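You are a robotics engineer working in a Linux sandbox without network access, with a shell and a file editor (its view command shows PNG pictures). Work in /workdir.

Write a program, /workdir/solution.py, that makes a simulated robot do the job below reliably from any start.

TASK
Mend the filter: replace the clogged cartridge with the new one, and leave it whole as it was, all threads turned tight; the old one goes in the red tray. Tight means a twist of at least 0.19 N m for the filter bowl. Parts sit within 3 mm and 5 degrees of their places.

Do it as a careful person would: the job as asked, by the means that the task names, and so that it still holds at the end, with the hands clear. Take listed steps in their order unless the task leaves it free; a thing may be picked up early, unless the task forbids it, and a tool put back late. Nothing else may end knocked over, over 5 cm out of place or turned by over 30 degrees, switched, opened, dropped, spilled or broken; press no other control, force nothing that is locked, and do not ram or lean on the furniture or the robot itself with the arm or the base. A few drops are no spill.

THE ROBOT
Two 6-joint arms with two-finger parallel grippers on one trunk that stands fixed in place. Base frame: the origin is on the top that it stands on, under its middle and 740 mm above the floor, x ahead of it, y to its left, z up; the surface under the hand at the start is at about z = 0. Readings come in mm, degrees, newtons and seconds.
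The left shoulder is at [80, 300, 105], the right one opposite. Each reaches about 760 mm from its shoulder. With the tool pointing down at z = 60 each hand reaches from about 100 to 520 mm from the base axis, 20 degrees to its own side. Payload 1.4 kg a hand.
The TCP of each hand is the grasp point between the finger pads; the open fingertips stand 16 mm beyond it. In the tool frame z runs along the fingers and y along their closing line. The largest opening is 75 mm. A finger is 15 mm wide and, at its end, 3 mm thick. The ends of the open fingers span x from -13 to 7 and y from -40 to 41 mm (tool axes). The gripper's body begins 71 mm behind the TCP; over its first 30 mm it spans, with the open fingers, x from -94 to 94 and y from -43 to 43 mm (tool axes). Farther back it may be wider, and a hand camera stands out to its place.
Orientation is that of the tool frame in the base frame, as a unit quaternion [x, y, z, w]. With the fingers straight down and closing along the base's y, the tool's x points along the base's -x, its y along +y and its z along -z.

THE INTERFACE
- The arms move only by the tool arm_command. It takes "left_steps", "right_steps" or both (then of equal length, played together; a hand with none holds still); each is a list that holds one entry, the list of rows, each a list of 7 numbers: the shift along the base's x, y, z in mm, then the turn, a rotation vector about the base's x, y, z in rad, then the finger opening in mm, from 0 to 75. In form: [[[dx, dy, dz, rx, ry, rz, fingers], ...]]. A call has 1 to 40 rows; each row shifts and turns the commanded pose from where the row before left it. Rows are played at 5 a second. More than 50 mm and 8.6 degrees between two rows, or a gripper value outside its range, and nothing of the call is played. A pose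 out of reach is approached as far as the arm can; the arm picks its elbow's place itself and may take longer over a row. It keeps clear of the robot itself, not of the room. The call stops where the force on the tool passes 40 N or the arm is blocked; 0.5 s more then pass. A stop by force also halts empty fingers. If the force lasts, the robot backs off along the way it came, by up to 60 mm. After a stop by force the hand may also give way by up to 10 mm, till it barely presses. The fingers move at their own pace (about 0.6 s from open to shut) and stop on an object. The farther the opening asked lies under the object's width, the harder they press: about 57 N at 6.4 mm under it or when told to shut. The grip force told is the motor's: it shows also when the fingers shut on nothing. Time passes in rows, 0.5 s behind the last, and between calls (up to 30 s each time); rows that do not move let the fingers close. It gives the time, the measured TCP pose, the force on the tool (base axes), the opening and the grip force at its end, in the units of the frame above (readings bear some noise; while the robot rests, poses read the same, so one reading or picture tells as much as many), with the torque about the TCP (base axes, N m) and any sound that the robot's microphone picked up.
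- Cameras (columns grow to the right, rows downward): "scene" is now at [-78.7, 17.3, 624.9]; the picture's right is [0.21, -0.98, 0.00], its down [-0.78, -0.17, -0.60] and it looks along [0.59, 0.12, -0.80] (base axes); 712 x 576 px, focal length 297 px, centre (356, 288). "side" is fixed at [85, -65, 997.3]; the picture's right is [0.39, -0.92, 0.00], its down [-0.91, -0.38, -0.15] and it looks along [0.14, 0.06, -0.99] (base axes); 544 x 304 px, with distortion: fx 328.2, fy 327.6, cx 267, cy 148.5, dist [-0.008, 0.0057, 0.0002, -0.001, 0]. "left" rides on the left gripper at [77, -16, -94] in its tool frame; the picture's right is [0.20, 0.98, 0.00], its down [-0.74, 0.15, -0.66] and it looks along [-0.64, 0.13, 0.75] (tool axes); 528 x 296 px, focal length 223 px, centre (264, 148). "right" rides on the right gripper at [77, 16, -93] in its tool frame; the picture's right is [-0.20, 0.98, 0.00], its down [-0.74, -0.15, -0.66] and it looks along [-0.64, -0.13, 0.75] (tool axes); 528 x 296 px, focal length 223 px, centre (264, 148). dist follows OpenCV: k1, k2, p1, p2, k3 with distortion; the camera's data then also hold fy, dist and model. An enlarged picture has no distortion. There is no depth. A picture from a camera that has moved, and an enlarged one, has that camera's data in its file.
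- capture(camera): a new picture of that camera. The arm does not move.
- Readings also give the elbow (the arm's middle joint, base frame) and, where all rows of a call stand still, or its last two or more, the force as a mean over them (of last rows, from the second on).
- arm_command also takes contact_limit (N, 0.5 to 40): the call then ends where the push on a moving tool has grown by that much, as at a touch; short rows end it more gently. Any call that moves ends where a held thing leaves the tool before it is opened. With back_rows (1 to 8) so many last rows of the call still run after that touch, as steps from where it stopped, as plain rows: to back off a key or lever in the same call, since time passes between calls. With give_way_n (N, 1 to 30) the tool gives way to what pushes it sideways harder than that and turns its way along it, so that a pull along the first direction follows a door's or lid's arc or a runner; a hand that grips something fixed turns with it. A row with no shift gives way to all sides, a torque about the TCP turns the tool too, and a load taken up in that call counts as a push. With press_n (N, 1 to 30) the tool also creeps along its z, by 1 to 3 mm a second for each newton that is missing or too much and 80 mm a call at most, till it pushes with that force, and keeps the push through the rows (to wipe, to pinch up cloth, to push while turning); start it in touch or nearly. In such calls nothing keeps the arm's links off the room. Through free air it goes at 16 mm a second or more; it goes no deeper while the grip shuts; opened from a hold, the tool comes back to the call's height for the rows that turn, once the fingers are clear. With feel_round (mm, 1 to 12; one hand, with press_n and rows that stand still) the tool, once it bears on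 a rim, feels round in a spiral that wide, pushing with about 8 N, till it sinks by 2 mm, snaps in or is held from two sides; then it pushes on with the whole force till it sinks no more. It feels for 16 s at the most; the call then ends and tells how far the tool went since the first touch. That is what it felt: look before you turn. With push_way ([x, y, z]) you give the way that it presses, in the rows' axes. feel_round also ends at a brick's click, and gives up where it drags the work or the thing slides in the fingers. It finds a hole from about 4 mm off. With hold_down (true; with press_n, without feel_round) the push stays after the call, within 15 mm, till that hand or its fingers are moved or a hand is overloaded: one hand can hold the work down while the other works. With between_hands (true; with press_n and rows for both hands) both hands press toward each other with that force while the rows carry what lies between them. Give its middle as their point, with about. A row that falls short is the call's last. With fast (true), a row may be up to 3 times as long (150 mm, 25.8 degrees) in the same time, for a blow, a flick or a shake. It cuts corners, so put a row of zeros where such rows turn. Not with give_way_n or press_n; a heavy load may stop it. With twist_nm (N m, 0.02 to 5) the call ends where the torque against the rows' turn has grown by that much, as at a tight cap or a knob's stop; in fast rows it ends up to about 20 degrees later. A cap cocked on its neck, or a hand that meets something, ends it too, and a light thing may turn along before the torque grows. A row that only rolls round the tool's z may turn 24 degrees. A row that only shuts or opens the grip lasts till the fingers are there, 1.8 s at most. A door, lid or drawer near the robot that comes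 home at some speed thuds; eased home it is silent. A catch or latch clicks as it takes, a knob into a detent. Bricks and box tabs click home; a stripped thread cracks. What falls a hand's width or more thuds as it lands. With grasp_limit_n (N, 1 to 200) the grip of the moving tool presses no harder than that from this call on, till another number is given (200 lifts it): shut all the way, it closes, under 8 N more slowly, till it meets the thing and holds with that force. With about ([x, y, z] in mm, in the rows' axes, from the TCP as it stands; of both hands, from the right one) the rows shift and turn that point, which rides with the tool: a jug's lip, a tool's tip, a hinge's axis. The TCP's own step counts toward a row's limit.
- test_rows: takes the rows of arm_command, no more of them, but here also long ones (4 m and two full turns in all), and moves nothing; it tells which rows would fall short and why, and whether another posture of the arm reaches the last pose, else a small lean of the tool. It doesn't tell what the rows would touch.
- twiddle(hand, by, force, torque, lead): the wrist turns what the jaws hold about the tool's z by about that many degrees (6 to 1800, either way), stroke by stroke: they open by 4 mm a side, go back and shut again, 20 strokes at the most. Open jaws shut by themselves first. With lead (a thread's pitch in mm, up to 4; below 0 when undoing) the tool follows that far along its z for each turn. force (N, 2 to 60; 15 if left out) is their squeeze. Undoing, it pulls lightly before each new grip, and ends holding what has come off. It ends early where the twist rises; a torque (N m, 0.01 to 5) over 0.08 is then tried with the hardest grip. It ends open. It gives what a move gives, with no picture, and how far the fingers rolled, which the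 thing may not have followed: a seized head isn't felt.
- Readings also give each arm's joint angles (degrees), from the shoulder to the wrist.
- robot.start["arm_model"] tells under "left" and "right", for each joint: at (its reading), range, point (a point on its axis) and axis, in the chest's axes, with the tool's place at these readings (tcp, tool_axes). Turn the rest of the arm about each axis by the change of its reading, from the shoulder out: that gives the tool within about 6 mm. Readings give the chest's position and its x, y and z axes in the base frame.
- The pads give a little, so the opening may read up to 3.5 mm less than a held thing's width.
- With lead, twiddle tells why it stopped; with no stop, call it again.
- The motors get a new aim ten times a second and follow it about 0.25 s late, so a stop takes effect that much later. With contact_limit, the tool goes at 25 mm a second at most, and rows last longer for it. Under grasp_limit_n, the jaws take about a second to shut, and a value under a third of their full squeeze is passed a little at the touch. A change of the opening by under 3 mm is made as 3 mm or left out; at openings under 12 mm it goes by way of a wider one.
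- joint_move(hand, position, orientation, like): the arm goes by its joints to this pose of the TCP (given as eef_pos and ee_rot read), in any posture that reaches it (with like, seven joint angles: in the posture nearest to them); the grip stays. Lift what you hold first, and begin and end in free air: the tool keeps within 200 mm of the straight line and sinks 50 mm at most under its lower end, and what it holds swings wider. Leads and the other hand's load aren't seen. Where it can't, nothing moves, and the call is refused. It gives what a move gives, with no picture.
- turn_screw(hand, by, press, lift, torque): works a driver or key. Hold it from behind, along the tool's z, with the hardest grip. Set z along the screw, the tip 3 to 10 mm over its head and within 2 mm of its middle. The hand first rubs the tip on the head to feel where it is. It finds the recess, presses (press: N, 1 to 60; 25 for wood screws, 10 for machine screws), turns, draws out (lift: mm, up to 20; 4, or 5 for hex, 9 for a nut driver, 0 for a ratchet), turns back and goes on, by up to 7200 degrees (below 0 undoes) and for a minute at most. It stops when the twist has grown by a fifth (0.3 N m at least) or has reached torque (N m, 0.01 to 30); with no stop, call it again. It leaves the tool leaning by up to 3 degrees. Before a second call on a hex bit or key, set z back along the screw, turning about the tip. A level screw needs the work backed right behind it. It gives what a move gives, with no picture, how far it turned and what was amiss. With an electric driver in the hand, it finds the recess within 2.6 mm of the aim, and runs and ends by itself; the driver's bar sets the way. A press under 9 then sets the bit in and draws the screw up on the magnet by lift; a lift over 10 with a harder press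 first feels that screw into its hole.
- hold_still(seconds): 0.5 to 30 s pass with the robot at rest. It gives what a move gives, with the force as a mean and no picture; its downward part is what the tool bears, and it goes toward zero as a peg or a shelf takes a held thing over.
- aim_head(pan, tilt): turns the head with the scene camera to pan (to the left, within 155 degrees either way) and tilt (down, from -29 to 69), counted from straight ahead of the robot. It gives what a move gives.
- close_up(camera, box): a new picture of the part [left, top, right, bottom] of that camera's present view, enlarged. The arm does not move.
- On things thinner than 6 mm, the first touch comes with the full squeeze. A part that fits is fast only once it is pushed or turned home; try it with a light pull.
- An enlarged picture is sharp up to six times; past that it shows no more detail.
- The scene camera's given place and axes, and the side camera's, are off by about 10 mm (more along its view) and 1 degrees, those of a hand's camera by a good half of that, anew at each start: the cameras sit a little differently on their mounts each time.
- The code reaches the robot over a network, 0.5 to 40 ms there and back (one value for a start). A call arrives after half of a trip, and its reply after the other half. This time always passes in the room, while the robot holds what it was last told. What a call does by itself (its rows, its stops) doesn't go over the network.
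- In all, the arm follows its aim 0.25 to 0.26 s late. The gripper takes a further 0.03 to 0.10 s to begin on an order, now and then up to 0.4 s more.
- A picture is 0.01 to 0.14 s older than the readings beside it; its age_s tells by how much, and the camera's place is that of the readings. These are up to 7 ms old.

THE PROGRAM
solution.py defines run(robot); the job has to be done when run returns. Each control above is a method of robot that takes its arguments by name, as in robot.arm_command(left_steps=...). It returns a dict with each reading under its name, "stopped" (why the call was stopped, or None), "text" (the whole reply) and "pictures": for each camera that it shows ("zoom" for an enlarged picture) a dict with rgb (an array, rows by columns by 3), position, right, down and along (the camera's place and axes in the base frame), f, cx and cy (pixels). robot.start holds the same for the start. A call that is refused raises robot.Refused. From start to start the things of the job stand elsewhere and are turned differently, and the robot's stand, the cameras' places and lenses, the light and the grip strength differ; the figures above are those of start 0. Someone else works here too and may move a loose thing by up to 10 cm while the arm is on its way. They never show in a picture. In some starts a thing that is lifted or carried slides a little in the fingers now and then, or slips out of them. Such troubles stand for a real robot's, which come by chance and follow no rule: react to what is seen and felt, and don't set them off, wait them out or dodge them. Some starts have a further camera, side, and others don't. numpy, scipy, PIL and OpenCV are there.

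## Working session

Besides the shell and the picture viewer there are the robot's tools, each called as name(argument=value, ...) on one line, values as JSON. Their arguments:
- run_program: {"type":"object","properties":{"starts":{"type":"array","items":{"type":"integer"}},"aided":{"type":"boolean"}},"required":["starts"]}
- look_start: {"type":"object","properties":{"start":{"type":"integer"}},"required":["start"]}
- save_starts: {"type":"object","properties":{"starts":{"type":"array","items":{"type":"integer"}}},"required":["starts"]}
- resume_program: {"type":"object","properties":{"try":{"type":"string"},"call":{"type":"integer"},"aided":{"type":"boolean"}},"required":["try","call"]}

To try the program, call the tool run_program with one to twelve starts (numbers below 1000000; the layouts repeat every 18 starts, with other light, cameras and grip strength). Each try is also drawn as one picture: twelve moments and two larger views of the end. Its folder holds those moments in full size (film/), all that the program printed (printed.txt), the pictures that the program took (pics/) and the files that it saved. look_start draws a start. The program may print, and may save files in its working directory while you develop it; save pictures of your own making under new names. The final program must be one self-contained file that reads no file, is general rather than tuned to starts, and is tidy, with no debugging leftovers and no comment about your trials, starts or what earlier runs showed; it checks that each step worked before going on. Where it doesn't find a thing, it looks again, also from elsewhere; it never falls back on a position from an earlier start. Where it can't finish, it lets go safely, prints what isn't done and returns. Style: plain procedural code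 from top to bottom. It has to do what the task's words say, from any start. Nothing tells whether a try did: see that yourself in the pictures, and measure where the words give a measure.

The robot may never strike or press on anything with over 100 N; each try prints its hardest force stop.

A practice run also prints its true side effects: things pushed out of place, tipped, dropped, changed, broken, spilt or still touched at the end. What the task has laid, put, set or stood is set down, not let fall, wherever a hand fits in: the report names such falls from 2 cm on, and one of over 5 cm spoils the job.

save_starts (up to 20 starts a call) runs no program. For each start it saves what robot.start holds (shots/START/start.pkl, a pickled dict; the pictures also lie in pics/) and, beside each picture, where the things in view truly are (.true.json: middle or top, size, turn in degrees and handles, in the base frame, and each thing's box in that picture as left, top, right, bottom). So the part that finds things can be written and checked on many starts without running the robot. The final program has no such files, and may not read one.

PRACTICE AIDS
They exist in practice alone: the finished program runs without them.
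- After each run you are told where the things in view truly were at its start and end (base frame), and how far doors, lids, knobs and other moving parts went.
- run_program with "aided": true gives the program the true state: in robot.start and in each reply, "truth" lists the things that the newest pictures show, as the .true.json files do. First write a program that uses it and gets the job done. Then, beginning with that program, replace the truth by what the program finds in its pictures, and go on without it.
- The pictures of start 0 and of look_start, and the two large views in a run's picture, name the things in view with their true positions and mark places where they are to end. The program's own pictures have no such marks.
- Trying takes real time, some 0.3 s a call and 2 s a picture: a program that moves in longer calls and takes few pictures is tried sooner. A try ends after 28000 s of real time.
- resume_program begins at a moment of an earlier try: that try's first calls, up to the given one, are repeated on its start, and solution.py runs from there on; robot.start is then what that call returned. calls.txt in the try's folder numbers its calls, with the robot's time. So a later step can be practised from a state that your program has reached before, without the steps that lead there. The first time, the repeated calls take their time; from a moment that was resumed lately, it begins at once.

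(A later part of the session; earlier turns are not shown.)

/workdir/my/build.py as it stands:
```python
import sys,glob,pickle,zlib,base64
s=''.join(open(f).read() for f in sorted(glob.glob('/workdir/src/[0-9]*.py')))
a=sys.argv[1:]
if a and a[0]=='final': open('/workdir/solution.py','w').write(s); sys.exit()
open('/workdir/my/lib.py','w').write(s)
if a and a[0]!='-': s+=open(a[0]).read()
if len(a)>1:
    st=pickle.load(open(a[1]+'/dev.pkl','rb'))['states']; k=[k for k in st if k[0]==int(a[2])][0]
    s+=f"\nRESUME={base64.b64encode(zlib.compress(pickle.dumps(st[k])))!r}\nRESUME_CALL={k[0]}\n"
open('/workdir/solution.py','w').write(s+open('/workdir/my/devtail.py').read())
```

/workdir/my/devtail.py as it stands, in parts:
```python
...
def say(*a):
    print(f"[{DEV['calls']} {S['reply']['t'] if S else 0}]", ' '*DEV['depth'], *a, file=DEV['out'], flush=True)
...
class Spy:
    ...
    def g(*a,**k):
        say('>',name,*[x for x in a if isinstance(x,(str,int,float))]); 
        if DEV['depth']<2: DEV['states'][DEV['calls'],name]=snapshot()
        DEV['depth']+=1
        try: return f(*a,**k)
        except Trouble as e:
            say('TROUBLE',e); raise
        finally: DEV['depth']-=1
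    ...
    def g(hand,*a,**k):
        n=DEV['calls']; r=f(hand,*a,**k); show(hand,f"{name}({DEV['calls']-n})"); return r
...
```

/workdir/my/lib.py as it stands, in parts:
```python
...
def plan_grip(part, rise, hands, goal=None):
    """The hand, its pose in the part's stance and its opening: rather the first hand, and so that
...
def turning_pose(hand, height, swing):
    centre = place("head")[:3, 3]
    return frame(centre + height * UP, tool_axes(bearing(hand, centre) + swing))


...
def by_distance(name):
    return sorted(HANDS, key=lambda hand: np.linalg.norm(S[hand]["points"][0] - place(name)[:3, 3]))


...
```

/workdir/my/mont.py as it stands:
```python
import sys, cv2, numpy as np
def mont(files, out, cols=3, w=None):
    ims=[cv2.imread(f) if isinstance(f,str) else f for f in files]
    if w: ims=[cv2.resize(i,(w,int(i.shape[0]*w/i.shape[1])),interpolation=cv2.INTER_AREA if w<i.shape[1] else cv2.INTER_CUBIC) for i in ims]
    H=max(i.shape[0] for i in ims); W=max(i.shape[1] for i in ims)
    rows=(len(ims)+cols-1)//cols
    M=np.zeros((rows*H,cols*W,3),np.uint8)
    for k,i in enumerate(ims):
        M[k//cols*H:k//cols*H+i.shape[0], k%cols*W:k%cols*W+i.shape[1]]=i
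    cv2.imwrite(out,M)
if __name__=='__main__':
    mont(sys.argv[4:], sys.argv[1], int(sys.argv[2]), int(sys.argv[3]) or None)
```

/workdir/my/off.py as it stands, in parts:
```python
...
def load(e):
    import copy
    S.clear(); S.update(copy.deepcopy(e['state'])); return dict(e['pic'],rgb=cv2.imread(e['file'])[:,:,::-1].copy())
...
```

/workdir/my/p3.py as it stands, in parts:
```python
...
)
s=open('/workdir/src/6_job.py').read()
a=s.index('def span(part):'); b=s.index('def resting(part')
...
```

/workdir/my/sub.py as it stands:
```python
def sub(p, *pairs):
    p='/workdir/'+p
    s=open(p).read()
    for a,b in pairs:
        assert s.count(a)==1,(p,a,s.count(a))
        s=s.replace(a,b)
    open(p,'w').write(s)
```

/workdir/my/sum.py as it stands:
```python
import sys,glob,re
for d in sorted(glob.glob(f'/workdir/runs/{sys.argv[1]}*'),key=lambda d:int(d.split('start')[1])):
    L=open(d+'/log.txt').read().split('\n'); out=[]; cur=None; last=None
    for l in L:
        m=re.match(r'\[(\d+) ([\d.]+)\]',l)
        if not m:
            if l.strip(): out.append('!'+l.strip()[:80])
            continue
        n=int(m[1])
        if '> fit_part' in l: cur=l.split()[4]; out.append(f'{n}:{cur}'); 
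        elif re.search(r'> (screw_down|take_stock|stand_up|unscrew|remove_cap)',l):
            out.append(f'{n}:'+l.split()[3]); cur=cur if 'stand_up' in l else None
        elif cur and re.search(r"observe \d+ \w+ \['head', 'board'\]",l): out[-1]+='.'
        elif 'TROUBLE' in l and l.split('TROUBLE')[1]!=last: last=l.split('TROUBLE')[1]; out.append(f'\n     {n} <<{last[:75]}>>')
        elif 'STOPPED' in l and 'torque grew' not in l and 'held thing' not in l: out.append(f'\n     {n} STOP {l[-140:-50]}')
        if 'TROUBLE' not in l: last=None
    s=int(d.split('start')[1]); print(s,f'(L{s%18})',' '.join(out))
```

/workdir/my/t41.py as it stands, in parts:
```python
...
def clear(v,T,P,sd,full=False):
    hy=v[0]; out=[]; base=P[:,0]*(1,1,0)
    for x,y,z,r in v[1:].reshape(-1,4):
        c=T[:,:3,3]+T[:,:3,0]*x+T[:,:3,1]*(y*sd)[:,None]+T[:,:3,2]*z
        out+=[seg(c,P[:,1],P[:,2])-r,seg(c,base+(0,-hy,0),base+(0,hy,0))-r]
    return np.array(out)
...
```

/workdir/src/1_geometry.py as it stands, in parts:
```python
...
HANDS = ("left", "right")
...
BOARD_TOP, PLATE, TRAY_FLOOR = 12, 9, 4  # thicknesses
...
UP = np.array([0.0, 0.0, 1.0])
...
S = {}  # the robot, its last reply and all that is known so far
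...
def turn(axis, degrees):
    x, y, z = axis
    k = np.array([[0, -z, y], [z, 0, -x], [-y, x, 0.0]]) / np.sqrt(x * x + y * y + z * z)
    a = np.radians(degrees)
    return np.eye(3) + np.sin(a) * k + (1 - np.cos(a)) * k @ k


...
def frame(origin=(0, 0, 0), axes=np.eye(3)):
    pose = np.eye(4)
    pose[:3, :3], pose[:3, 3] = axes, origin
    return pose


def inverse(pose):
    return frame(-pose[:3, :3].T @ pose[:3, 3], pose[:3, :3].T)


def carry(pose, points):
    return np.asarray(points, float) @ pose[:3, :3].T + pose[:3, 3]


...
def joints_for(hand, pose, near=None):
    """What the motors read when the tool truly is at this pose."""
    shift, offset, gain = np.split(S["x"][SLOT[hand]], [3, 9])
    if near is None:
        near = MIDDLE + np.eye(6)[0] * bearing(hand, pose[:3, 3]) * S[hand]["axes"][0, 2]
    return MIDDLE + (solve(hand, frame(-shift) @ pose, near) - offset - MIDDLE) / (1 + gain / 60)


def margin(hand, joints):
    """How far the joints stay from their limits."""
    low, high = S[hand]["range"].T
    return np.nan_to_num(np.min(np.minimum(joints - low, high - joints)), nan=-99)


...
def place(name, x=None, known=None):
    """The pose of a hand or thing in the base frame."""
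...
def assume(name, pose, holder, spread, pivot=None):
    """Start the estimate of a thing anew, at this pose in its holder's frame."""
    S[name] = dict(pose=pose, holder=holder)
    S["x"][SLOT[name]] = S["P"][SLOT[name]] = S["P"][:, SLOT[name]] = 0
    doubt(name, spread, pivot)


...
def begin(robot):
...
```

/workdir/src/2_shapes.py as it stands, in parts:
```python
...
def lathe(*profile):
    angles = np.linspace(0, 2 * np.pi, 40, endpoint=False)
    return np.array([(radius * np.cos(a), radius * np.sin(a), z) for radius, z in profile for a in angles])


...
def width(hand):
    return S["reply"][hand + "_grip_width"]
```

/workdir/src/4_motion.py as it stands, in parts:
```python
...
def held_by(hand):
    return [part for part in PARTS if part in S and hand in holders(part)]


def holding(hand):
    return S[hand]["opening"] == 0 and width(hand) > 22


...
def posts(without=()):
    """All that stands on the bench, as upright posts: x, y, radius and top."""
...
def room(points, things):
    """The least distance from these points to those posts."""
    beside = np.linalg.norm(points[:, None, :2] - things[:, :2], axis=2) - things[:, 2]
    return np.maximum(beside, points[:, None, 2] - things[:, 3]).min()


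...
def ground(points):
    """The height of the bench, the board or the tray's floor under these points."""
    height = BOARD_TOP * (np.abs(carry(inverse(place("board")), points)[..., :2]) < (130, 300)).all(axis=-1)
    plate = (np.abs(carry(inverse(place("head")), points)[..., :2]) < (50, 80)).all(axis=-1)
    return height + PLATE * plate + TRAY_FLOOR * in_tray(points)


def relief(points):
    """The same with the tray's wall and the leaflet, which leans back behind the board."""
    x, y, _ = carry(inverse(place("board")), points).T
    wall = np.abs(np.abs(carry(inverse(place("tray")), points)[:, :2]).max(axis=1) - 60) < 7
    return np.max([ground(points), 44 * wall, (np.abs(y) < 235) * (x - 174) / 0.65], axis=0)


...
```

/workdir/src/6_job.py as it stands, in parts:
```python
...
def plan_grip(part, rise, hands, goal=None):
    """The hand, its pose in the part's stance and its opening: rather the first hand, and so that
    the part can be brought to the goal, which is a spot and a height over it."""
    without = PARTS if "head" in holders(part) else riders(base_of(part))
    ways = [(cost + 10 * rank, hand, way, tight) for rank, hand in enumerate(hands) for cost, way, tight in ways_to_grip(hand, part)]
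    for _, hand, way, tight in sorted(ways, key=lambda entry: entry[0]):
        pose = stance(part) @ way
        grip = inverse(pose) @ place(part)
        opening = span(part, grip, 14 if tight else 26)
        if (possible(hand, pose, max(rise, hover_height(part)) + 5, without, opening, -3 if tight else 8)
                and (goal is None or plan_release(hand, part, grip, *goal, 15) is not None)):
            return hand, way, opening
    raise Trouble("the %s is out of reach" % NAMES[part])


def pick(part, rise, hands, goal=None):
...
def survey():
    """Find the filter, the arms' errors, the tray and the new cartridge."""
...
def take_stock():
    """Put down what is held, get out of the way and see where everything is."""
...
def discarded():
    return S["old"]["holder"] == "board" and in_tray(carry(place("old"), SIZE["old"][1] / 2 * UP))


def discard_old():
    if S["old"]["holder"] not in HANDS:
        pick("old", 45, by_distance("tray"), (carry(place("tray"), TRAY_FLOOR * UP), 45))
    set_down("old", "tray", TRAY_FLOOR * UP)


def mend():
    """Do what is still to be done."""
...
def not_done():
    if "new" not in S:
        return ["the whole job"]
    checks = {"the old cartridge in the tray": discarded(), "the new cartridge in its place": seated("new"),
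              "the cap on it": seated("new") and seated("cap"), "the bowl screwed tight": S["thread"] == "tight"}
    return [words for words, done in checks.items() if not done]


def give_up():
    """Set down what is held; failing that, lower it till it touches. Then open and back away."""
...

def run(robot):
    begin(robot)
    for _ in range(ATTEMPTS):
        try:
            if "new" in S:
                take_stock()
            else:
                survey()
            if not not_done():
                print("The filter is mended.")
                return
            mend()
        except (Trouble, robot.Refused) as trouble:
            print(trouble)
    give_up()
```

```bash
cd /workdir; cat > my/t64.py <<'EOF'
from off import *
import copy
from multiprocessing import Pool
st=pickle.load(open('/workdir/runs/033_start109/dev.pkl','rb'))['states']
k=[k for k in st if k[1]=='unscrew'][0]; S.update(copy.deepcopy(st[k]))
print([(h,ht,[float(round(margin(h,joints_for(h,turning_pose(h,ht+d,sw))),1)) for d in (0,10) for sw in (-70,0,70)]) for h in HANDS for ht in (90,)])
st=pickle.load(open('/workdir/runs/033_start119/dev.pkl','rb'))['states']
k=[k for k in st if k[1]=='discard_old'][0]; base=st[k]
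def one(a):
    x,y,ang=a
    S.clear(); S.update(copy.deepcopy(base))
    p=carry(place('board'),(x,y,0)); ax=turn(UP,ang)@turn((0,1,0),90)
    pts=p+np.outer((-35,0,35),ax[:,2]); g=ground(pts)
    if np.ptp(g)>0: return '~'
    rim=carry(frame(p+(g[0]+16)*UP,ax)@frame(-35*UP),lathe((16,0),(16,35),(16,70)))
    if (rim[:,2]<relief(rim)-0.5).any() or room(rim,posts(['old','tray','head']))<0: return '#'
    if (np.abs(carry(inverse(place('head')),rim)[:,:2])<(50,80)).all(1).any(): return '#'
    assume('old',inverse(place('board'))@frame(p+(g[0]+16)*UP,ax)@frame(-35*UP),'board',[1]*6)
    try: h,w,o=plan_grip('old',45,by_distance('tray'),(carry(place('tray'),TRAY_FLOOR*UP),45))
    except Trouble: return 'X'
    return 'e' if o==75 else 't' if o<50 else '.'
if __name__=='__main__':
    xs=[166,158,150,110,70,30,-10,-50,-90,-113,-150,-190,-230]; ys=range(330,-331,-44)
    with Pool(2) as P:
        R={a:P.map(one,[(x,y,a) for x in xs for y in ys]) for a in (0,45,90)}
    for i,x in enumerate(xs): print(f'{x:5}','   '.join(''.join(R[a][i*len(ys):(i+1)*len(ys)]) for a in R))
EOF
cd my; time OMP_NUM_THREADS=1 python3 t64.py
```

```text
[('left', 90, [9.5, 4.9, 9.4, 7.2, 2.4, 7.1]), ('right', 90, [9.2, 4.9, 9.3, 6.9, 2.4, 7.0])]
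  166 X.############.X   t..###########XX   t.############.t
  158 t~~~~~~~~~~~~~~X   t#############X#   #ttttttttttttt.#
  150 #~~~~~~~~~~~~~~#   t~~~~~~~~~~~~~X#   #.tttteeeeXXXX.#
  110 #~~~~~~~~~~~~~~#   #~~~~~~~~~~~~~~#   ~~............~~
   70 #t........t#ttX#   #~........t#t#~#   ~~.........##.~~
   30 ##~~~.~~~~t###X#   #~~~#.~~~#t###~#   ~~####tttt.###~~
  -10 ##~~~t~~~~t###X#   #~~#~#~~~~####~#   ~~~t~~~##~~.##~~
  -50 t##.#t####t###tt   #~~.~#~##~#.t#~#   ~~~.~~~##~~.##~~
  -90 t#~~~t~~~~t...tX   #~~~~#~~~~#...~#   ~~~#~~~##~~...~~
 -113 t~~~~~~~~~~~~~~X   #~~~~~~~~~~~~~~#   ~~####........~~
 -150 e~~~~~~~~~~~~~~X   ..~~~~~~~~~~~~~.   ................
 -190 Xt............tX   ...............t   ...............t
 -230 Xt............tX   ...............t   ................
real	1m22.217s
user	2m14.872s
sys	0m0.092s
```

```bash
cd /workdir; cat > my/p4.py <<'EOF'
from sub import sub
sub('src/6_job.py',
('''    """The hand, its pose in the part's stance and its opening: rather the first hand, and so that
    the part can be brought to the goal, which is a spot and a height over it."""''',
'''    """The hand, its pose in the part's stance and its opening: rather the first hand, and rather so that
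    the part can be brought straight to the goal, which is a spot and a height over it."""'''),
('''            return hand, way, opening
    raise Trouble''','''            return hand, way, opening
    if goal:
        return plan_grip(part, rise, hands)
    raise Trouble'''),
('''def run(robot):
    begin(robot)
    for _ in range(ATTEMPTS):
        try:
            if "new" in S:
                take_stock()
            else:
                survey()
            if not not_done():
                print("The filter is mended.")
                return
            mend()
        except (Trouble, robot.Refused) as trouble:
            print(trouble)
    give_up()
''','''def work():
    for _ in range(ATTEMPTS):
        try:
            if "new" in S:
                take_stock()
            else:
                survey()
            if not not_done():
                print("The filter is mended.")
                return
            mend()
        except (Trouble, S["robot"].Refused) as trouble:
            print(trouble)
    give_up()


def run(robot):
    begin(robot)
    work()
'''))
EOF
PYTHONPATH=my python3 my/p4.py; cat my/e34.py; cat > my/e40.py <<'EOF'

def resumed():
    global ATTEMPTS
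    ATTEMPTS=4
    try:
        take_stock(); discard_old(); say('discarded',discarded())
    except Trouble as e: print(e)
EOF
python3 my/build.py my/e40.py runs/033_start119 162
```

```text
def tell(hand,tag):
    take_picture(hand); t=DEV['truth'].get('filter bowl',{}); h=DEV['truth'].get('filter head',{}); show(hand,f"{tag} {t.get('centre')} {t.get('yaw')} {t.get('tilt')} head {h.get('centre')} {h.get('yaw')} {h.get('tilt')}")
_sw=swing_to
def swing_to(hand,height,swing,pace,**k):
    r=_sw(hand,height,swing,pace,**k)
    if k: tell(hand,'stroke')
    return r
def resumed():
    S['caution']=0
    hand,height=straddle()
    grip_bowl(hand,height,0); tell(hand,'gripped')
    pose=true_pose(hand,S[hand]['goal'])
    for h in (6,9,12,15,19,0):
        glide(hand,above(pose,h)); tell(hand,f'lift {h}')
    leave_bowl(hand,height)
    unscrew(); tell(hand,'end')
```

resume_program(try="033_start119", call=162, aided=true)

```text
start 119: the program ran to its end; ended at 282 s after 51 calls; force stops 0; side effects: none; picture: runs/034_start119/film.png
truly, at the start (base frame, mm): new cartridge middle [387.0, -163.0, 47.0], turned 82.0 degrees; centring cap middle [300.0, 0.0, 126.0], turned -90.0 degrees; filter bowl middle [300.0, 0.0, 98.0], turned -90.0 degrees; clogged cartridge middle [300.0, 0.0, 91.0], turned -90.0 degrees; scrap tray top [310.0, 205.0, 16.0], turned -90.0 degrees; teal t-shirt middle [439.0, -408.0, 29.0], its own corners (two of the hem, then the upper outer ends) [[493.0, -392.0, 1.0], [481.0, -455.0, 1.0], [447.0, -508.0, 2.0], [394.0, -392.0, 1.0]], the middle of its top edge [444.0, -462.0, 27.0], 21% lying open; red tray middle [310.0, 205.0, 27.0], turned -90.0 degrees; yellow t-shirt middle [526.0, 456.0, 35.0],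 its own corners (two of the hem, then the upper outer ends) [[622.0, 470.0, 2.0], [535.0, 490.0, 2.0], [450.0, 523.0, 1.0], [565.0, 369.0, 1.0]], the middle of its top edge [440.0, 406.0, 9.0], 22% lying open; filter parts board middle [345.0, 0.0, 12.0], turned -90.0 degrees; filter head middle [300.0, 0.0, 42.0], turned -90.0 degrees; filter leaflet middle [620.0, -7.0, 133.0], turned -92.0 degrees
truly, at the end (base frame, mm): new cartridge middle [387.0, -163.0, 47.0], turned 82.0 degrees; centring cap middle [248.0, -268.0, 20.0], turned -149.0 degrees; filter bowl middle [338.0, -231.0, 53.0], turned -99.0 degrees; clogged cartridge middle [313.0, 212.0, 32.0], turned 69.0 degrees; scrap tray top [310.0, 205.0, 16.0], turned -90.0 degrees; red tray middle [310.0, 205.0, 27.0], turned -90.0 degrees; filter head middle [301.0, 0.0, 42.0], turned -90.0 degrees; filter parts board middle [345.0, 0.0, 12.0], turned -90.0 degrees; teal t-shirt middle [439.0, -408.0, 29.0], its own corners (two of the hem, then the upper outer ends) [[493.0, -392.0, 1.0], [481.0, -455.0, 1.0], [447.0, -508.0, 2.0], [394.0, -392.0, 1.0]], the middle of its top edge [444.0, -462.0, 27.0], 21% lying open; yellow t-shirt middle [526.0, 456.0, 35.0], its own corners (two of the hem, then the upper outer ends) [[622.0, 470.0, 2.0], [535.0, 490.0, 2.0], [450.0, 523.0, 1.0], [565.0, 369.0, 1.0]], the middle of its top edge [440.0, 406.0, 9.0], 22% lying open; filter leaflet middle [620.0, -7.0, 133.0], turned -92.0 degrees
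```

```bash
cd /workdir; cat > my/e41.py <<'EOF'

DROP=dict(n=0,done=False,which=None)
_drive=drive
def drive(paths,pace=1.0,**k):
    import traceback as tb
    hand=list(paths)[0]
    if DROP['which'] is None:
        rng=np.random.default_rng(int(S['views']['scene']['rgb'].astype(np.int64).sum())); DROP.update(which=int(rng.choice(WHICH)),share=rng.uniform(.15,.9))
    if tb.extract_stack()[-2].name=='travel' and holding(hand):
        DROP['n']+=1
        if DROP['n']==DROP['which'] and not DROP['done']:
            DROP['done']=True; robot=S['robot']; w=width(hand)
            class Loose:
                def arm_command(s,**k):
                    rows=k[hand+'_steps'][0]; i=int(DROP['share']*len(rows)); rows=[list(r) for r in rows[:i+3]]
                    for r in rows[i:]: r[6]=min(75,w+10)
                    robot.arm_command(**{hand+'_steps':[rows]})
                    say('DROPPED',held_by(hand),'carry',DROP['n'],'share',round(DROP['share'],2))
                    r=robot.arm_command(**{hand+'_steps':[[[0.]*6+[0.]]*2]},grasp_limit_n=8)
                    return dict(r,stopped='the held thing left the tool (practice)')
            S['robot']=Loose()
            try: return _drive(paths,pace,**k)
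            finally: S['robot']=robot
    return _drive(paths,pace,**k)
WHICH=[1,2,2,3,3,4,4,5,5,6,7]
EOF
sed -i "s/        elif 'TROUBLE' in l and l.split/        elif 'DROPPED' in l: out.append(f'\\\\n     {n} '+l[l.index('DROPPED'):])\n        elif 'TROUBLE' in l and l.split/" my/sum.py; python3 my/build.py my/e41.py; grep -n DROPPED my/sum.py
```

```text
14:        elif 'DROPPED' in l: out.append(f'\n     {n} '+l[l.index('DROPPED'):])
```

run_program(starts=[108,109,200,201,202,203,204,205,206,207], aided=true)

```text
start 108: the program ran to its end; ended at 714 s after 570 calls; force stops 0; side effects: none; picture: runs/035_start108/film.png
truly, at the start (base frame, mm): new cartridge middle [211.0, -148.0, 47.0], turned 58.0 degrees; centring cap middle [250.0, 0.0, 126.0], turned -90.0 degrees; filter bowl middle [250.0, 0.0, 98.0], turned -90.0 degrees; clogged cartridge middle [250.0, 0.0, 91.0], turned -90.0 degrees; scrap tray top [260.0, 205.0, 16.0], turned -90.0 degrees; teal t-shirt middle [389.0, -408.0, 29.0], its own corners (two of the hem, then the upper outer ends) [[443.0, -392.0, 1.0], [431.0, -455.0, 1.0], [397.0, -508.0, 2.0], [344.0, -392.0, 1.0]], the middle of its top edge [394.0, -462.0, 27.0], 21% lying open; red tray middle [260.0, 205.0, 27.0], turned -90.0 degrees; yellow t-shirt middle [476.0, 456.0, 35.0], its own corners (two of the hem, then the upper outer ends) [[572.0, 470.0, 2.0], [485.0, 490.0, 2.0], [400.0, 523.0, 1.0], [515.0, 369.0, 1.0]], the middle of its top edge [390.0, 406.0, 9.0], 22% lying open; filter leaflet middle [567.0, 15.0, 133.0], turned -89.0 degrees; filter parts board middle [295.0, 0.0, 12.0], turned -90.0 degrees; filter head middle [250.0, 0.0, 42.0], turned -90.0 degrees
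truly, at the end (base frame, mm): new cartridge middle [251.0, 1.0, 91.0], turned 69.0 degrees; centring cap middle [250.0, 0.0, 126.0], turned -91.0 degrees; filter bowl middle [250.0, 0.0, 98.0], turned -67.0 degrees; clogged cartridge middle [259.0, 206.0, 51.0], turned 123.0 degrees; scrap tray top [260.0, 205.0, 16.0], turned -90.0 degrees; teal t-shirt middle [389.0, -408.0, 29.0], its own corners (two of the hem, then the upper outer ends) [[443.0, -392.0, 1.0], [431.0, -455.0, 1.0], [397.0, -508.0, 2.0], [344.0, -392.0, 1.0]], the middle of its top edge [394.0, -462.0, 27.0], 21% lying open; red tray middle [260.0, 205.0, 27.0], turned -90.0 degrees; yellow t-shirt middle [476.0, 456.0, 35.0], its own corners (two of the hem, then the upper outer ends) [[572.0, 470.0, 2.0], [485.0, 490.0, 2.0], [400.0, 523.0, 1.0], [515.0, 369.0, 1.0]], the middle of its top edge [390.0, 406.0, 9.0], 22% lying open; filter head middle [250.0, 0.0, 42.0], turned -90.0 degrees; filter parts board middle [295.0, 0.0, 12.0], turned -90.0 degrees
the held thing left the tool (practice)
the bowl does not go in
the bowl is not where it was
The filter is mended.

start 109: the program ran to its end; ended at 576 s after 721 calls; force stops 0; side effects: none; picture: runs/035_start109/film.png
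truly, at the start (base frame, mm): new cartridge middle [303.0, -250.0, 47.0], turned -54.0 degrees; centring cap middle [300.0, 0.0, 126.0], turned -90.0 degrees; filter bowl middle [300.0, 0.0, 98.0], turned -90.0 degrees; clogged cartridge middle [300.0, 0.0, 91.0], turned -90.0 degrees; scrap tray top [310.0, 205.0, 16.0], turned -90.0 degrees; teal t-shirt middle [439.0, -408.0, 29.0], its own corners (two of the hem, then the upper outer ends) [[493.0, -392.0, 1.0], [481.0, -455.0, 1.0], [447.0, -508.0, 2.0], [394.0, -392.0, 1.0]], the middle of its top edge [444.0, -462.0, 27.0], 21% lying open; red tray middle [310.0, 205.0, 27.0], turned -90.0 degrees; yellow t-shirt middle [526.0, 456.0, 35.0], its own corners (two of the hem, then the upper outer ends) [[622.0, 470.0, 2.0], [535.0, 490.0, 2.0], [450.0, 523.0, 1.0], [565.0, 369.0, 1.0]], the middle of its top edge [440.0, 406.0, 9.0], 22% lying open; filter parts board middle [345.0, 0.0, 12.0], turned -90.0 degrees; filter head middle [300.0, 0.0, 42.0], turned -90.0 degrees; filter leaflet middle [620.0, 16.0, 133.0], turned -87.0 degrees
truly, at the end (base frame, mm): new cartridge middle [303.0, -250.0, 47.0], turned -54.0 degrees; centring cap middle [425.0, -77.0, 20.0], turned -126.0 degrees; filter bowl middle [379.0, -167.0, 53.0], turned -76.0 degrees; clogged cartridge middle [350.0, 106.0, 33.0], turned 147.0 degrees; scrap tray top [310.0, 210.0, 16.0], turned -88.0 degrees; teal t-shirt middle [439.0, -408.0, 29.0], its own corners (two of the hem, then the upper outer ends) [[493.0, -392.0, 1.0], [481.0, -455.0, 1.0], [447.0, -508.0, 2.0], [394.0, -392.0, 1.0]], the middle of its top edge [444.0, -462.0, 27.0], 21% lying open; red tray middle [310.0, 210.0, 27.0], turned -88.0 degrees; filter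 head middle [300.0, 0.0, 42.0], turned -90.0 degrees; filter parts board middle [345.0, 0.0, 12.0], turned -90.0 degrees
the held thing left the tool (practice)
the old cartridge was not found
the old cartridge was not found
the old cartridge was not found
the old cartridge was not found
the old cartridge is out of reach
the old cartridge was not found
the old cartridge was not found
the old cartridge was not found
the old cartridge is out of reach
the old cartridge is not where it was
the old cartridge was not found
the old cartridge was not found
the old cartridge is out of reach
the old cartridge was not found
the old cartridge is not where it was
the old cartridge is not where it was
the old cartridge is out of reach
Not done: the old cartridge in the tray, the new cartridge in its place, the cap on it, the bowl screwed tight

start 200: the program ran to its end; ended at 549 s after 378 calls; force stops 0; side effects: none; picture: runs/035_start200/film.png
truly, at the start (base frame, mm): new cartridge middle [328.0, -241.0, 47.0], turned -56.0 degrees; centring cap middle [300.0, -50.0, 126.0], turned -90.0 degrees; filter bowl middle [300.0, -50.0, 98.0], turned -90.0 degrees; clogged cartridge middle [300.0, -50.0, 91.0], turned -90.0 degrees; scrap tray top [310.0, 155.0, 16.0], turned -90.0 degrees; yellow t-shirt middle [526.0, 406.0, 35.0], its own corners (two of the hem, then the upper outer ends) [[622.0, 420.0, 2.0], [535.0, 440.0, 2.0], [450.0, 473.0, 1.0], [565.0, 319.0, 1.0]], the middle of its top edge [440.0, 356.0, 9.0], 22% lying open; red tray middle [310.0, 155.0, 27.0], turned -90.0 degrees; teal t-shirt middle [439.0, -458.0, 29.0], its own corners (two of the hem, then the upper outer ends) [[493.0, -442.0, 1.0], [481.0, -505.0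, 1.0], [447.0, -558.0, 2.0], [394.0, -442.0, 1.0]], the middle of its top edge [444.0, -512.0, 27.0], 21% lying open; filter parts board middle [345.0, -50.0, 12.0], turned -90.0 degrees; filter head middle [300.0, -50.0, 42.0], turned -90.0 degrees; filter leaflet middle [608.0, -49.0, 133.0], turned -85.0 degrees
truly, at the end (base frame, mm): new cartridge middle [301.0, -49.0, 91.0], turned 3.0 degrees; centring cap middle [302.0, -50.0, 126.0], turned 12.0 degrees; filter bowl middle [300.0, -50.0, 98.0], turned -58.0 degrees; clogged cartridge middle [308.0, 156.0, 51.0], turned 121.0 degrees; scrap tray top [310.0, 155.0, 16.0], turned -90.0 degrees; teal t-shirt middle [439.0, -458.0, 29.0], its own corners (two of the hem, then the upper outer ends) [[493.0, -442.0, 1.0], [481.0, -505.0, 1.0], [447.0, -558.0, 2.0], [394.0, -442.0, 1.0]], the middle of its top edge [444.0, -512.0, 27.0], 21% lying open; red tray middle [310.0, 155.0, 27.0], turned -90.0 degrees; yellow t-shirt middle [526.0, 406.0, 35.0], its own corners (two of the hem, then the upper outer ends) [[622.0, 420.0, 2.0], [535.0, 440.0, 2.0], [450.0, 473.0, 1.0], [565.0, 319.0, 1.0]], the middle of its top edge [440.0, 356.0, 9.0], 22% lying open; filter head middle [300.0, -50.0, 42.0], turned -90.0 degrees; filter parts board middle [345.0, -50.0, 12.0], turned -90.0 degrees
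the held thing left the tool (practice)
The filter is mended.

start 201: the program ran to its end; ended at 728 s after 534 calls; force stops 0; side effects: none; picture: runs/035_start201/film.png
truly, at the start (base frame, mm): new cartridge middle [155.0, -82.0, 15.0], turned 83.0 degrees; centring cap middle [300.0, 0.0, 126.0], turned -90.0 degrees; filter bowl middle [300.0, 0.0, 98.0], turned -90.0 degrees; clogged cartridge middle [300.0, 0.0, 91.0], turned -90.0 degrees; scrap tray top [310.0, 205.0, 16.0], turned -90.0 degrees; teal t-shirt middle [439.0, -408.0, 29.0], its own corners (two of the hem, then the upper outer ends) [[493.0, -392.0, 1.0], [481.0, -455.0, 1.0], [447.0, -508.0, 2.0], [394.0, -392.0, 1.0]], the middle of its top edge [444.0, -462.0, 27.0], 21% lying open; red tray middle [310.0, 205.0, 27.0], turned -90.0 degrees; yellow t-shirt middle [526.0, 456.0, 35.0], its own corners (two of the hem, then the upper outer ends) [[622.0, 470.0, 2.0], [535.0, 490.0, 2.0], [450.0, 523.0, 1.0], [565.0, 369.0, 1.0]], the middle of its top edge [440.0, 406.0, 9.0], 22% lying open; filter parts board middle [345.0, 0.0, 12.0], turned -90.0 degrees; filter head middle [300.0, 0.0, 42.0], turned -90.0 degrees; filter leaflet middle [612.0, 9.0, 133.0], turned -87.0 degrees
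truly, at the end (base frame, mm): new cartridge middle [300.0, 0.0, 91.0], turned -37.0 degrees; centring cap middle [301.0, 1.0, 126.0], turned -22.0 degrees; filter bowl middle [300.0, -1.0, 98.0], turned -73.0 degrees; clogged cartridge middle [310.0, 205.0, 51.0], turned 132.0 degrees; scrap tray top [310.0, 205.0, 16.0], turned -90.0 degrees; red tray middle [310.0, 205.0, 27.0], turned -90.0 degrees; teal t-shirt middle [439.0, -408.0, 29.0], its own corners (two of the hem, then the upper outer ends) [[493.0, -392.0, 1.0], [481.0, -455.0, 1.0], [447.0, -508.0, 2.0], [394.0, -392.0, 1.0]], the middle of its top edge [444.0, -462.0, 27.0], 21% lying open; yellow t-shirt middle [526.0, 456.0, 35.0], its own corners (two of the hem, then the upper outer ends) [[622.0, 470.0, 2.0], [535.0, 490.0, 2.0], [450.0, 523.0, 1.0], [565.0, 369.0, 1.0]], the middle of its top edge [440.0, 406.0, 9.0], 22% lying open; filter head middle [300.0, -1.0, 42.0], turned -90.0 degrees; filter parts board middle [345.0, 0.0, 12.0], turned -90.0 degrees
the held thing left the tool (practice)
a pose is out of reach
the cap did not stay where it was set
the cap does not sit in its place
the bowl does not sit in its place
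The filter is mended.

start 202: the program ran to its end; ended at 560 s after 408 calls; force stops 0; side effects: none; picture: runs/035_start202/film.png
truly, at the start (base frame, mm): new cartridge middle [191.0, -172.0, 47.0], turned -142.0 degrees; centring cap middle [250.0, -50.0, 126.0], turned -90.0 degrees; filter bowl middle [250.0, -50.0, 98.0], turned -90.0 degrees; clogged cartridge middle [250.0, -50.0, 91.0], turned -90.0 degrees; scrap tray top [260.0, 155.0, 16.0], turned -90.0 degrees; yellow t-shirt middle [476.0, 406.0, 35.0], its own corners (two of the hem, then the upper outer ends) [[572.0, 420.0, 2.0], [485.0, 440.0, 2.0], [400.0, 473.0, 1.0], [515.0, 319.0, 1.0]], the middle of its top edge [390.0, 356.0, 9.0], 22% lying open; teal t-shirt middle [389.0, -458.0, 29.0], its own corners (two of the hem, then the upper outer ends) [[443.0, -442.0, 1.0], [431.0, -505.0, 1.0], [397.0, -558.0, 2.0], [344.0, -442.0, 1.0]], the middle of its top edge [394.0, -512.0, 27.0], 21% lying open; red tray middle [260.0, 155.0, 27.0], turned -90.0 degrees; filter parts board middle [295.0, -50.0, 12.0], turned -90.0 degrees; filter leaflet middle [572.0, -61.0, 133.0], turned -92.0 degrees; filter head middle [250.0, -50.0, 42.0], turned -90.0 degrees
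truly, at the end (base frame, mm): new cartridge middle [251.0, -49.0, 91.0], turned -139.0 degrees; centring cap middle [251.0, -48.0, 126.0], turned -110.0 degrees; filter bowl middle [250.0, -49.0, 98.0], turned -25.0 degrees; clogged cartridge middle [260.0, 156.0, 51.0], turned 114.0 degrees; scrap tray top [260.0, 155.0, 16.0], turned -90.0 degrees; teal t-shirt middle [389.0, -458.0, 29.0], its own corners (two of the hem, then the upper outer ends) [[443.0, -442.0, 1.0], [431.0, -505.0, 1.0], [397.0, -558.0, 2.0], [344.0, -442.0, 1.0]], the middle of its top edge [394.0, -512.0, 27.0], 21% lying open; yellow t-shirt middle [476.0, 406.0, 35.0], its own corners (two of the hem, then the upper outer ends) [[572.0, 420.0, 2.0], [485.0, 440.0, 2.0], [400.0, 473.0, 1.0], [515.0, 319.0, 1.0]], the middle of its top edge [390.0, 356.0, 9.0], 22% lying open; red tray middle [260.0, 155.0, 27.0], turned -90.0 degrees; filter head middle [250.0, -49.0, 42.0], turned -90.0 degrees; filter parts board middle [295.0, -50.0, 12.0], turned -90.0 degrees; filter leaflet middle [572.0, -61.0, 133.0], turned -92.0 degrees
the held thing left the tool (practice)
a pose is out of reach
the cap did not stay where it was set
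The filter is mended.

start 203: the program ran to its end; ended at 564 s after 406 calls; force stops 0; side effects: none; picture: runs/035_start203/film.png
truly, at the start (base frame, mm): new cartridge middle [343.0, -153.0, 47.0], turned 153.0 degrees; centring cap middle [250.0, -50.0, 126.0], turned -90.0 degrees; filter bowl middle [250.0, -50.0, 98.0], turned -90.0 degrees; clogged cartridge middle [250.0, -50.0, 91.0], turned -90.0 degrees; scrap tray top [260.0, 155.0, 16.0], turned -90.0 degrees; yellow t-shirt middle [476.0, 406.0, 35.0], its own corners (two of the hem, then the upper outer ends) [[572.0, 420.0, 2.0], [485.0, 440.0, 2.0], [400.0, 473.0, 1.0], [515.0, 319.0, 1.0]], the middle of its top edge [390.0, 356.0, 9.0], 22% lying open; teal t-shirt middle [389.0, -458.0, 29.0], its own corners (two of the hem, then the upper outer ends) [[443.0, -442.0, 1.0], [431.0, -505.0, 1.0], [397.0, -558.0, 2.0], [344.0, -442.0, 1.0]], the middle of its top edge [394.0, -512.0, 27.0], 21% lying open; red tray middle [260.0, 155.0, 27.0], turned -90.0 degrees; filter parts board middle [295.0, -50.0, 12.0], turned -90.0 degrees; filter leaflet middle [572.0, -48.0, 133.0], turned -87.0 degrees; filter head middle [250.0, -50.0, 42.0], turned -90.0 degrees
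truly, at the end (base frame, mm): new cartridge middle [250.0, -50.0, 91.0], turned -179.0 degrees; centring cap middle [250.0, -50.0, 126.0], turned -52.0 degrees; filter bowl middle [250.0, -50.0, 98.0], turned -54.0 degrees; clogged cartridge middle [260.0, 156.0, 51.0], turned 114.0 degrees; scrap tray top [260.0, 155.0, 16.0], turned -90.0 degrees; teal t-shirt middle [389.0, -458.0, 29.0], its own corners (two of the hem, then the upper outer ends) [[443.0, -442.0, 1.0], [431.0, -505.0, 1.0], [397.0, -558.0, 2.0], [344.0, -442.0, 1.0]], the middle of its top edge [394.0, -512.0, 27.0], 21% lying open; yellow t-shirt middle [476.0, 406.0, 35.0], its own corners (two of the hem, then the upper outer ends) [[572.0, 420.0, 2.0], [485.0, 440.0, 2.0], [400.0, 473.0, 1.0], [515.0, 319.0, 1.0]], the middle of its top edge [390.0, 356.0, 9.0], 22% lying open; red tray middle [260.0, 155.0, 27.0], turned -90.0 degrees; filter head middle [250.0, -50.0, 42.0], turned -90.0 degrees; filter parts board middle [295.0, -50.0, 12.0], turned -90.0 degrees; filter leaflet middle [572.0, -48.0, 133.0], turned -87.0 degrees
the held thing left the tool (practice)
The filter is mended.

start 204: the program ran to its end; ended at 633 s after 444 calls; force stops 0; side effects: none; picture: runs/035_start204/film.png
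truly, at the start (base frame, mm): new cartridge middle [259.0, -150.0, 47.0], turned -80.0 degrees; centring cap middle [300.0, 0.0, 126.0], turned -90.0 degrees; filter bowl middle [300.0, 0.0, 98.0], turned -90.0 degrees; clogged cartridge middle [300.0, 0.0, 91.0], turned -90.0 degrees; scrap tray top [310.0, 205.0, 16.0], turned -90.0 degrees; teal t-shirt middle [439.0, -408.0, 29.0], its own corners (two of the hem, then the upper outer ends) [[493.0, -392.0, 1.0], [481.0, -455.0, 1.0], [447.0, -508.0, 2.0], [394.0, -392.0, 1.0]], the middle of its top edge [444.0, -462.0, 27.0], 21% lying open; red tray middle [310.0, 205.0, 27.0], turned -90.0 degrees; yellow t-shirt middle [526.0, 456.0, 35.0], its own corners (two of the hem, then the upper outer ends) [[622.0, 470.0, 2.0], [535.0, 490.0, 2.0], [450.0, 523.0, 1.0], [565.0, 369.0, 1.0]], the middle of its top edge [440.0, 406.0, 9.0], 22% lying open; filter parts board middle [345.0, 0.0, 12.0], turned -90.0 degrees; filter head middle [300.0, 0.0, 42.0], turned -90.0 degrees; filter leaflet middle [612.0, -3.0, 133.0], turned -91.0 degrees
truly, at the end (base frame, mm): new cartridge middle [300.0, 0.0, 91.0], turned -64.0 degrees; centring cap middle [300.0, -1.0, 126.0], turned -83.0 degrees; filter bowl middle [300.0, 0.0, 98.0], turned -167.0 degrees; clogged cartridge middle [309.0, 205.0, 51.0], turned 94.0 degrees; scrap tray top [310.0, 205.0, 16.0], turned -90.0 degrees; teal t-shirt middle [439.0, -408.0, 29.0], its own corners (two of the hem, then the upper outer ends) [[493.0, -392.0, 1.0], [481.0, -455.0, 1.0], [447.0, -508.0, 2.0], [394.0, -392.0, 1.0]], the middle of its top edge [444.0, -462.0, 27.0], 21% lying open; red tray middle [310.0, 205.0, 27.0], turned -90.0 degrees; yellow t-shirt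 middle [526.0, 456.0, 35.0], its own corners (two of the hem, then the upper outer ends) [[622.0, 470.0, 2.0], [535.0, 490.0, 2.0], [450.0, 523.0, 1.0], [565.0, 369.0, 1.0]], the middle of its top edge [440.0, 406.0, 9.0], 22% lying open; filter head middle [300.0, 0.0, 42.0], turned -90.0 degrees; filter parts board middle [345.0, 0.0, 12.0], turned -90.0 degrees
the held thing left the tool (practice)
a pose is out of reach
the cap did not stay where it was set
The filter is mended.

start 205: the program ran to its end; ended at 618 s after 479 calls; force stops 0; side effects: none; picture: runs/035_start205/film.png
truly, at the start (base frame, mm): new cartridge middle [246.0, -207.0, 47.0], turned 12.0 degrees; centring cap middle [250.0, 50.0, 126.0], turned -90.0 degrees; filter bowl middle [250.0, 50.0, 98.0], turned -90.0 degrees; clogged cartridge middle [250.0, 50.0, 91.0], turned -90.0 degrees; scrap tray top [260.0, 255.0, 16.0], turned -90.0 degrees; teal t-shirt middle [389.0, -358.0, 29.0], its own corners (two of the hem, then the upper outer ends) [[443.0, -342.0, 1.0], [431.0, -405.0, 1.0], [397.0, -458.0, 2.0], [344.0, -342.0, 1.0]], the middle of its top edge [394.0, -412.0, 27.0], 21% lying open; red tray middle [260.0, 255.0, 27.0], turned -90.0 degrees; yellow t-shirt middle [476.0, 506.0, 35.0], its own corners (two of the hem, then the upper outer ends) [[572.0, 520.0, 2.0], [485.0, 540.0, 2.0], [400.0, 573.0, 1.0], [515.0, 419.0, 1.0]], the middle of its top edge [390.0, 456.0, 9.0], 22% lying open; filter parts board middle [295.0, 50.0, 12.0], turned -90.0 degrees; filter head middle [250.0, 50.0, 42.0], turned -90.0 degrees; filter leaflet middle [567.0, 43.0, 133.0], turned -89.0 degrees
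truly, at the end (base frame, mm): new cartridge middle [250.0, 50.0, 91.0], turned 82.0 degrees; centring cap middle [249.0, 50.0, 126.0], turned 145.0 degrees; filter bowl middle [250.0, 49.0, 98.0], turned -54.0 degrees; clogged cartridge middle [260.0, 255.0, 32.0], turned 77.0 degrees; scrap tray top [260.0, 255.0, 16.0], turned -90.0 degrees; teal t-shirt middle [389.0, -358.0, 29.0], its own corners (two of the hem, then the upper outer ends) [[443.0, -342.0, 1.0], [431.0, -405.0, 1.0], [397.0, -458.0, 2.0], [344.0, -342.0, 1.0]], the middle of its top edge [394.0, -412.0, 27.0], 21% lying open; red tray middle [260.0, 255.0, 27.0], turned -90.0 degrees; yellow t-shirt middle [476.0, 506.0, 35.0], its own corners (two of the hem, then the upper outer ends) [[572.0, 520.0, 2.0], [485.0, 540.0, 2.0], [400.0, 573.0, 1.0], [515.0, 419.0, 1.0]], the middle of its top edge [390.0, 456.0, 9.0], 22% lying open; filter head middle [250.0, 49.0, 42.0], turned -90.0 degrees; filter parts board middle [295.0, 50.0, 12.0], turned -90.0 degrees; filter leaflet middle [567.0, 43.0, 133.0], turned -89.0 degrees
the held thing left the tool (practice)
the old cartridge is not where it was
the old cartridge was not found
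something is in the way
The filter is mended.

start 206: the program ran to its end; ended at 516 s after 628 calls; force stops 0; side effects: none; picture: runs/035_start206/film.png
truly, at the start (base frame, mm): new cartridge middle [168.0, -225.0, 47.0], turned -125.0 degrees; centring cap middle [250.0, -50.0, 126.0], turned -90.0 degrees; filter bowl middle [250.0, -50.0, 98.0], turned -90.0 degrees; clogged cartridge middle [250.0, -50.0, 91.0], turned -90.0 degrees; scrap tray top [260.0, 155.0, 16.0], turned -90.0 degrees; yellow t-shirt middle [476.0, 406.0, 35.0], its own corners (two of the hem, then the upper outer ends) [[572.0, 420.0, 2.0], [485.0, 440.0, 2.0], [400.0, 473.0, 1.0], [515.0, 319.0, 1.0]], the middle of its top edge [390.0, 356.0, 9.0], 22% lying open; teal t-shirt middle [389.0, -458.0, 29.0], its own corners (two of the hem, then the upper outer ends) [[443.0, -442.0, 1.0], [431.0, -505.0, 1.0], [397.0, -558.0, 2.0], [344.0, -442.0, 1.0]], the middle of its top edge [394.0, -512.0, 27.0], 21% lying open; red tray middle [260.0, 155.0, 27.0], turned -90.0 degrees; filter leaflet middle [562.0, -69.0, 133.0], turned -85.0 degrees; filter parts board middle [295.0, -50.0, 12.0], turned -90.0 degrees; filter head middle [250.0, -50.0, 42.0], turned -90.0 degrees
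truly, at the end (base frame, mm): new cartridge middle [168.0, -225.0, 47.0], turned -125.0 degrees; centring cap middle [259.0, 91.0, 61.0], turned -179.0 degrees; filter bowl middle [345.0, -197.0, 53.0], turned -95.0 degrees; clogged cartridge middle [259.0, 61.0, 43.0], turned -179.0 degrees; scrap tray top [260.0, 155.0, 16.0], turned -90.0 degrees; teal t-shirt middle [389.0, -458.0, 29.0], its own corners (two of the hem, then the upper outer ends) [[443.0, -442.0, 1.0], [431.0, -505.0, 1.0], [397.0, -558.0, 2.0], [344.0, -442.0, 1.0]], the middle of its top edge [394.0, -512.0, 27.0], 21% lying open; yellow t-shirt middle [476.0, 406.0, 35.0], its own corners (two of the hem, then the upper outer ends) [[572.0, 420.0, 2.0], [485.0, 440.0, 2.0], [400.0, 473.0, 1.0], [515.0, 319.0, 1.0]], the middle of its top edge [390.0, 356.0, 9.0], 22% lying open; red tray middle [260.0, 155.0, 27.0], turned -90.0 degrees; filter head middle [251.0, -50.0, 42.0], turned -90.0 degrees; filter parts board middle [295.0, -50.0, 12.0], turned -90.0 degrees; filter leaflet middle [562.0, -69.0, 133.0], turned -85.0 degrees
the held thing left the tool (practice)
the old cartridge is out of reach
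the old cartridge was not found
the old cartridge was not found
the old cartridge is out of reach
the old cartridge was not found
the old cartridge was not found
the old cartridge is out of reach
the old cartridge is not where it was
the old cartridge was not found
the old cartridge is out of reach
the old cartridge was not found
the old cartridge is out of reach
the old cartridge is out of reach
the old cartridge is not where it was
the old cartridge is out of reach
the old cartridge is out of reach
the old cartridge was not found
Not done: the old cartridge in the tray, the new cartridge in its place, the cap on it, the bowl screwed tight

start 207: the program ran to its end; ended at 517 s after 644 calls; force stops 0; side effects: none; picture: runs/035_start207/film.png
truly, at the start (base frame, mm): new cartridge middle [167.0, -242.0, 47.0], turned -33.0 degrees; centring cap middle [250.0, -50.0, 126.0], turned -90.0 degrees; filter bowl middle [250.0, -50.0, 98.0], turned -90.0 degrees; clogged cartridge middle [250.0, -50.0, 91.0], turned -90.0 degrees; scrap tray top [260.0, 155.0, 16.0], turned -90.0 degrees; yellow t-shirt middle [476.0, 406.0, 35.0], its own corners (two of the hem, then the upper outer ends) [[572.0, 420.0, 2.0], [485.0, 440.0, 2.0], [400.0, 473.0, 1.0], [515.0, 319.0, 1.0]], the middle of its top edge [390.0, 356.0, 9.0], 22% lying open; teal t-shirt middle [389.0, -458.0, 29.0], its own corners (two of the hem, then the upper outer ends) [[443.0, -442.0, 1.0], [431.0, -505.0, 1.0], [397.0, -558.0, 2.0], [344.0, -442.0, 1.0]], the middle of its top edge [394.0, -512.0, 27.0], 21% lying open; red tray middle [260.0, 155.0, 27.0], turned -90.0 degrees; filter parts board middle [295.0, -50.0, 12.0], turned -90.0 degrees; filter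 head middle [250.0, -50.0, 42.0], turned -90.0 degrees; filter leaflet middle [568.0, -30.0, 133.0], turned -88.0 degrees
truly, at the end (base frame, mm): new cartridge middle [167.0, -242.0, 47.0], turned -33.0 degrees; centring cap middle [313.0, 80.0, 32.0], turned -2.0 degrees; filter bowl middle [327.0, -218.0, 53.0], turned -99.0 degrees; clogged cartridge middle [309.0, 45.0, 35.0], turned -2.0 degrees; scrap tray top [261.0, 157.0, 16.0], turned -89.0 degrees; teal t-shirt middle [389.0, -458.0, 29.0], its own corners (two of the hem, then the upper outer ends) [[443.0, -442.0, 1.0], [431.0, -505.0, 1.0], [397.0, -558.0, 2.0], [344.0, -442.0, 1.0]], the middle of its top edge [394.0, -512.0, 27.0], 21% lying open; yellow t-shirt middle [476.0, 406.0, 35.0], its own corners (two of the hem, then the upper outer ends) [[572.0, 420.0, 2.0], [485.0, 440.0, 2.0], [400.0, 473.0, 1.0], [515.0, 319.0, 1.0]], the middle of its top edge [390.0, 356.0, 9.0], 22% lying open; red tray middle [261.0, 157.0, 27.0], turned -89.0 degrees; filter head middle [251.0, -50.0, 42.0], turned -90.0 degrees; filter parts board middle [295.0, -50.0, 12.0], turned -90.0 degrees
the held thing left the tool (practice)
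the old cartridge was not found
the old cartridge was not found
the old cartridge was not found
the old cartridge is out of reach
the old cartridge was not found
the old cartridge was not found
the old cartridge is out of reach
the old cartridge was not found
the old cartridge was not found
the old cartridge was not found
the old cartridge is out of reach
the old cartridge was not found
the old cartridge was not found
the old cartridge was not found
the old cartridge was not found
the old cartridge is not where it was
the old cartridge was not found
Not done: the old cartridge in the tray, the new cartridge in its place, the cap on it, the bowl screwed tight
```

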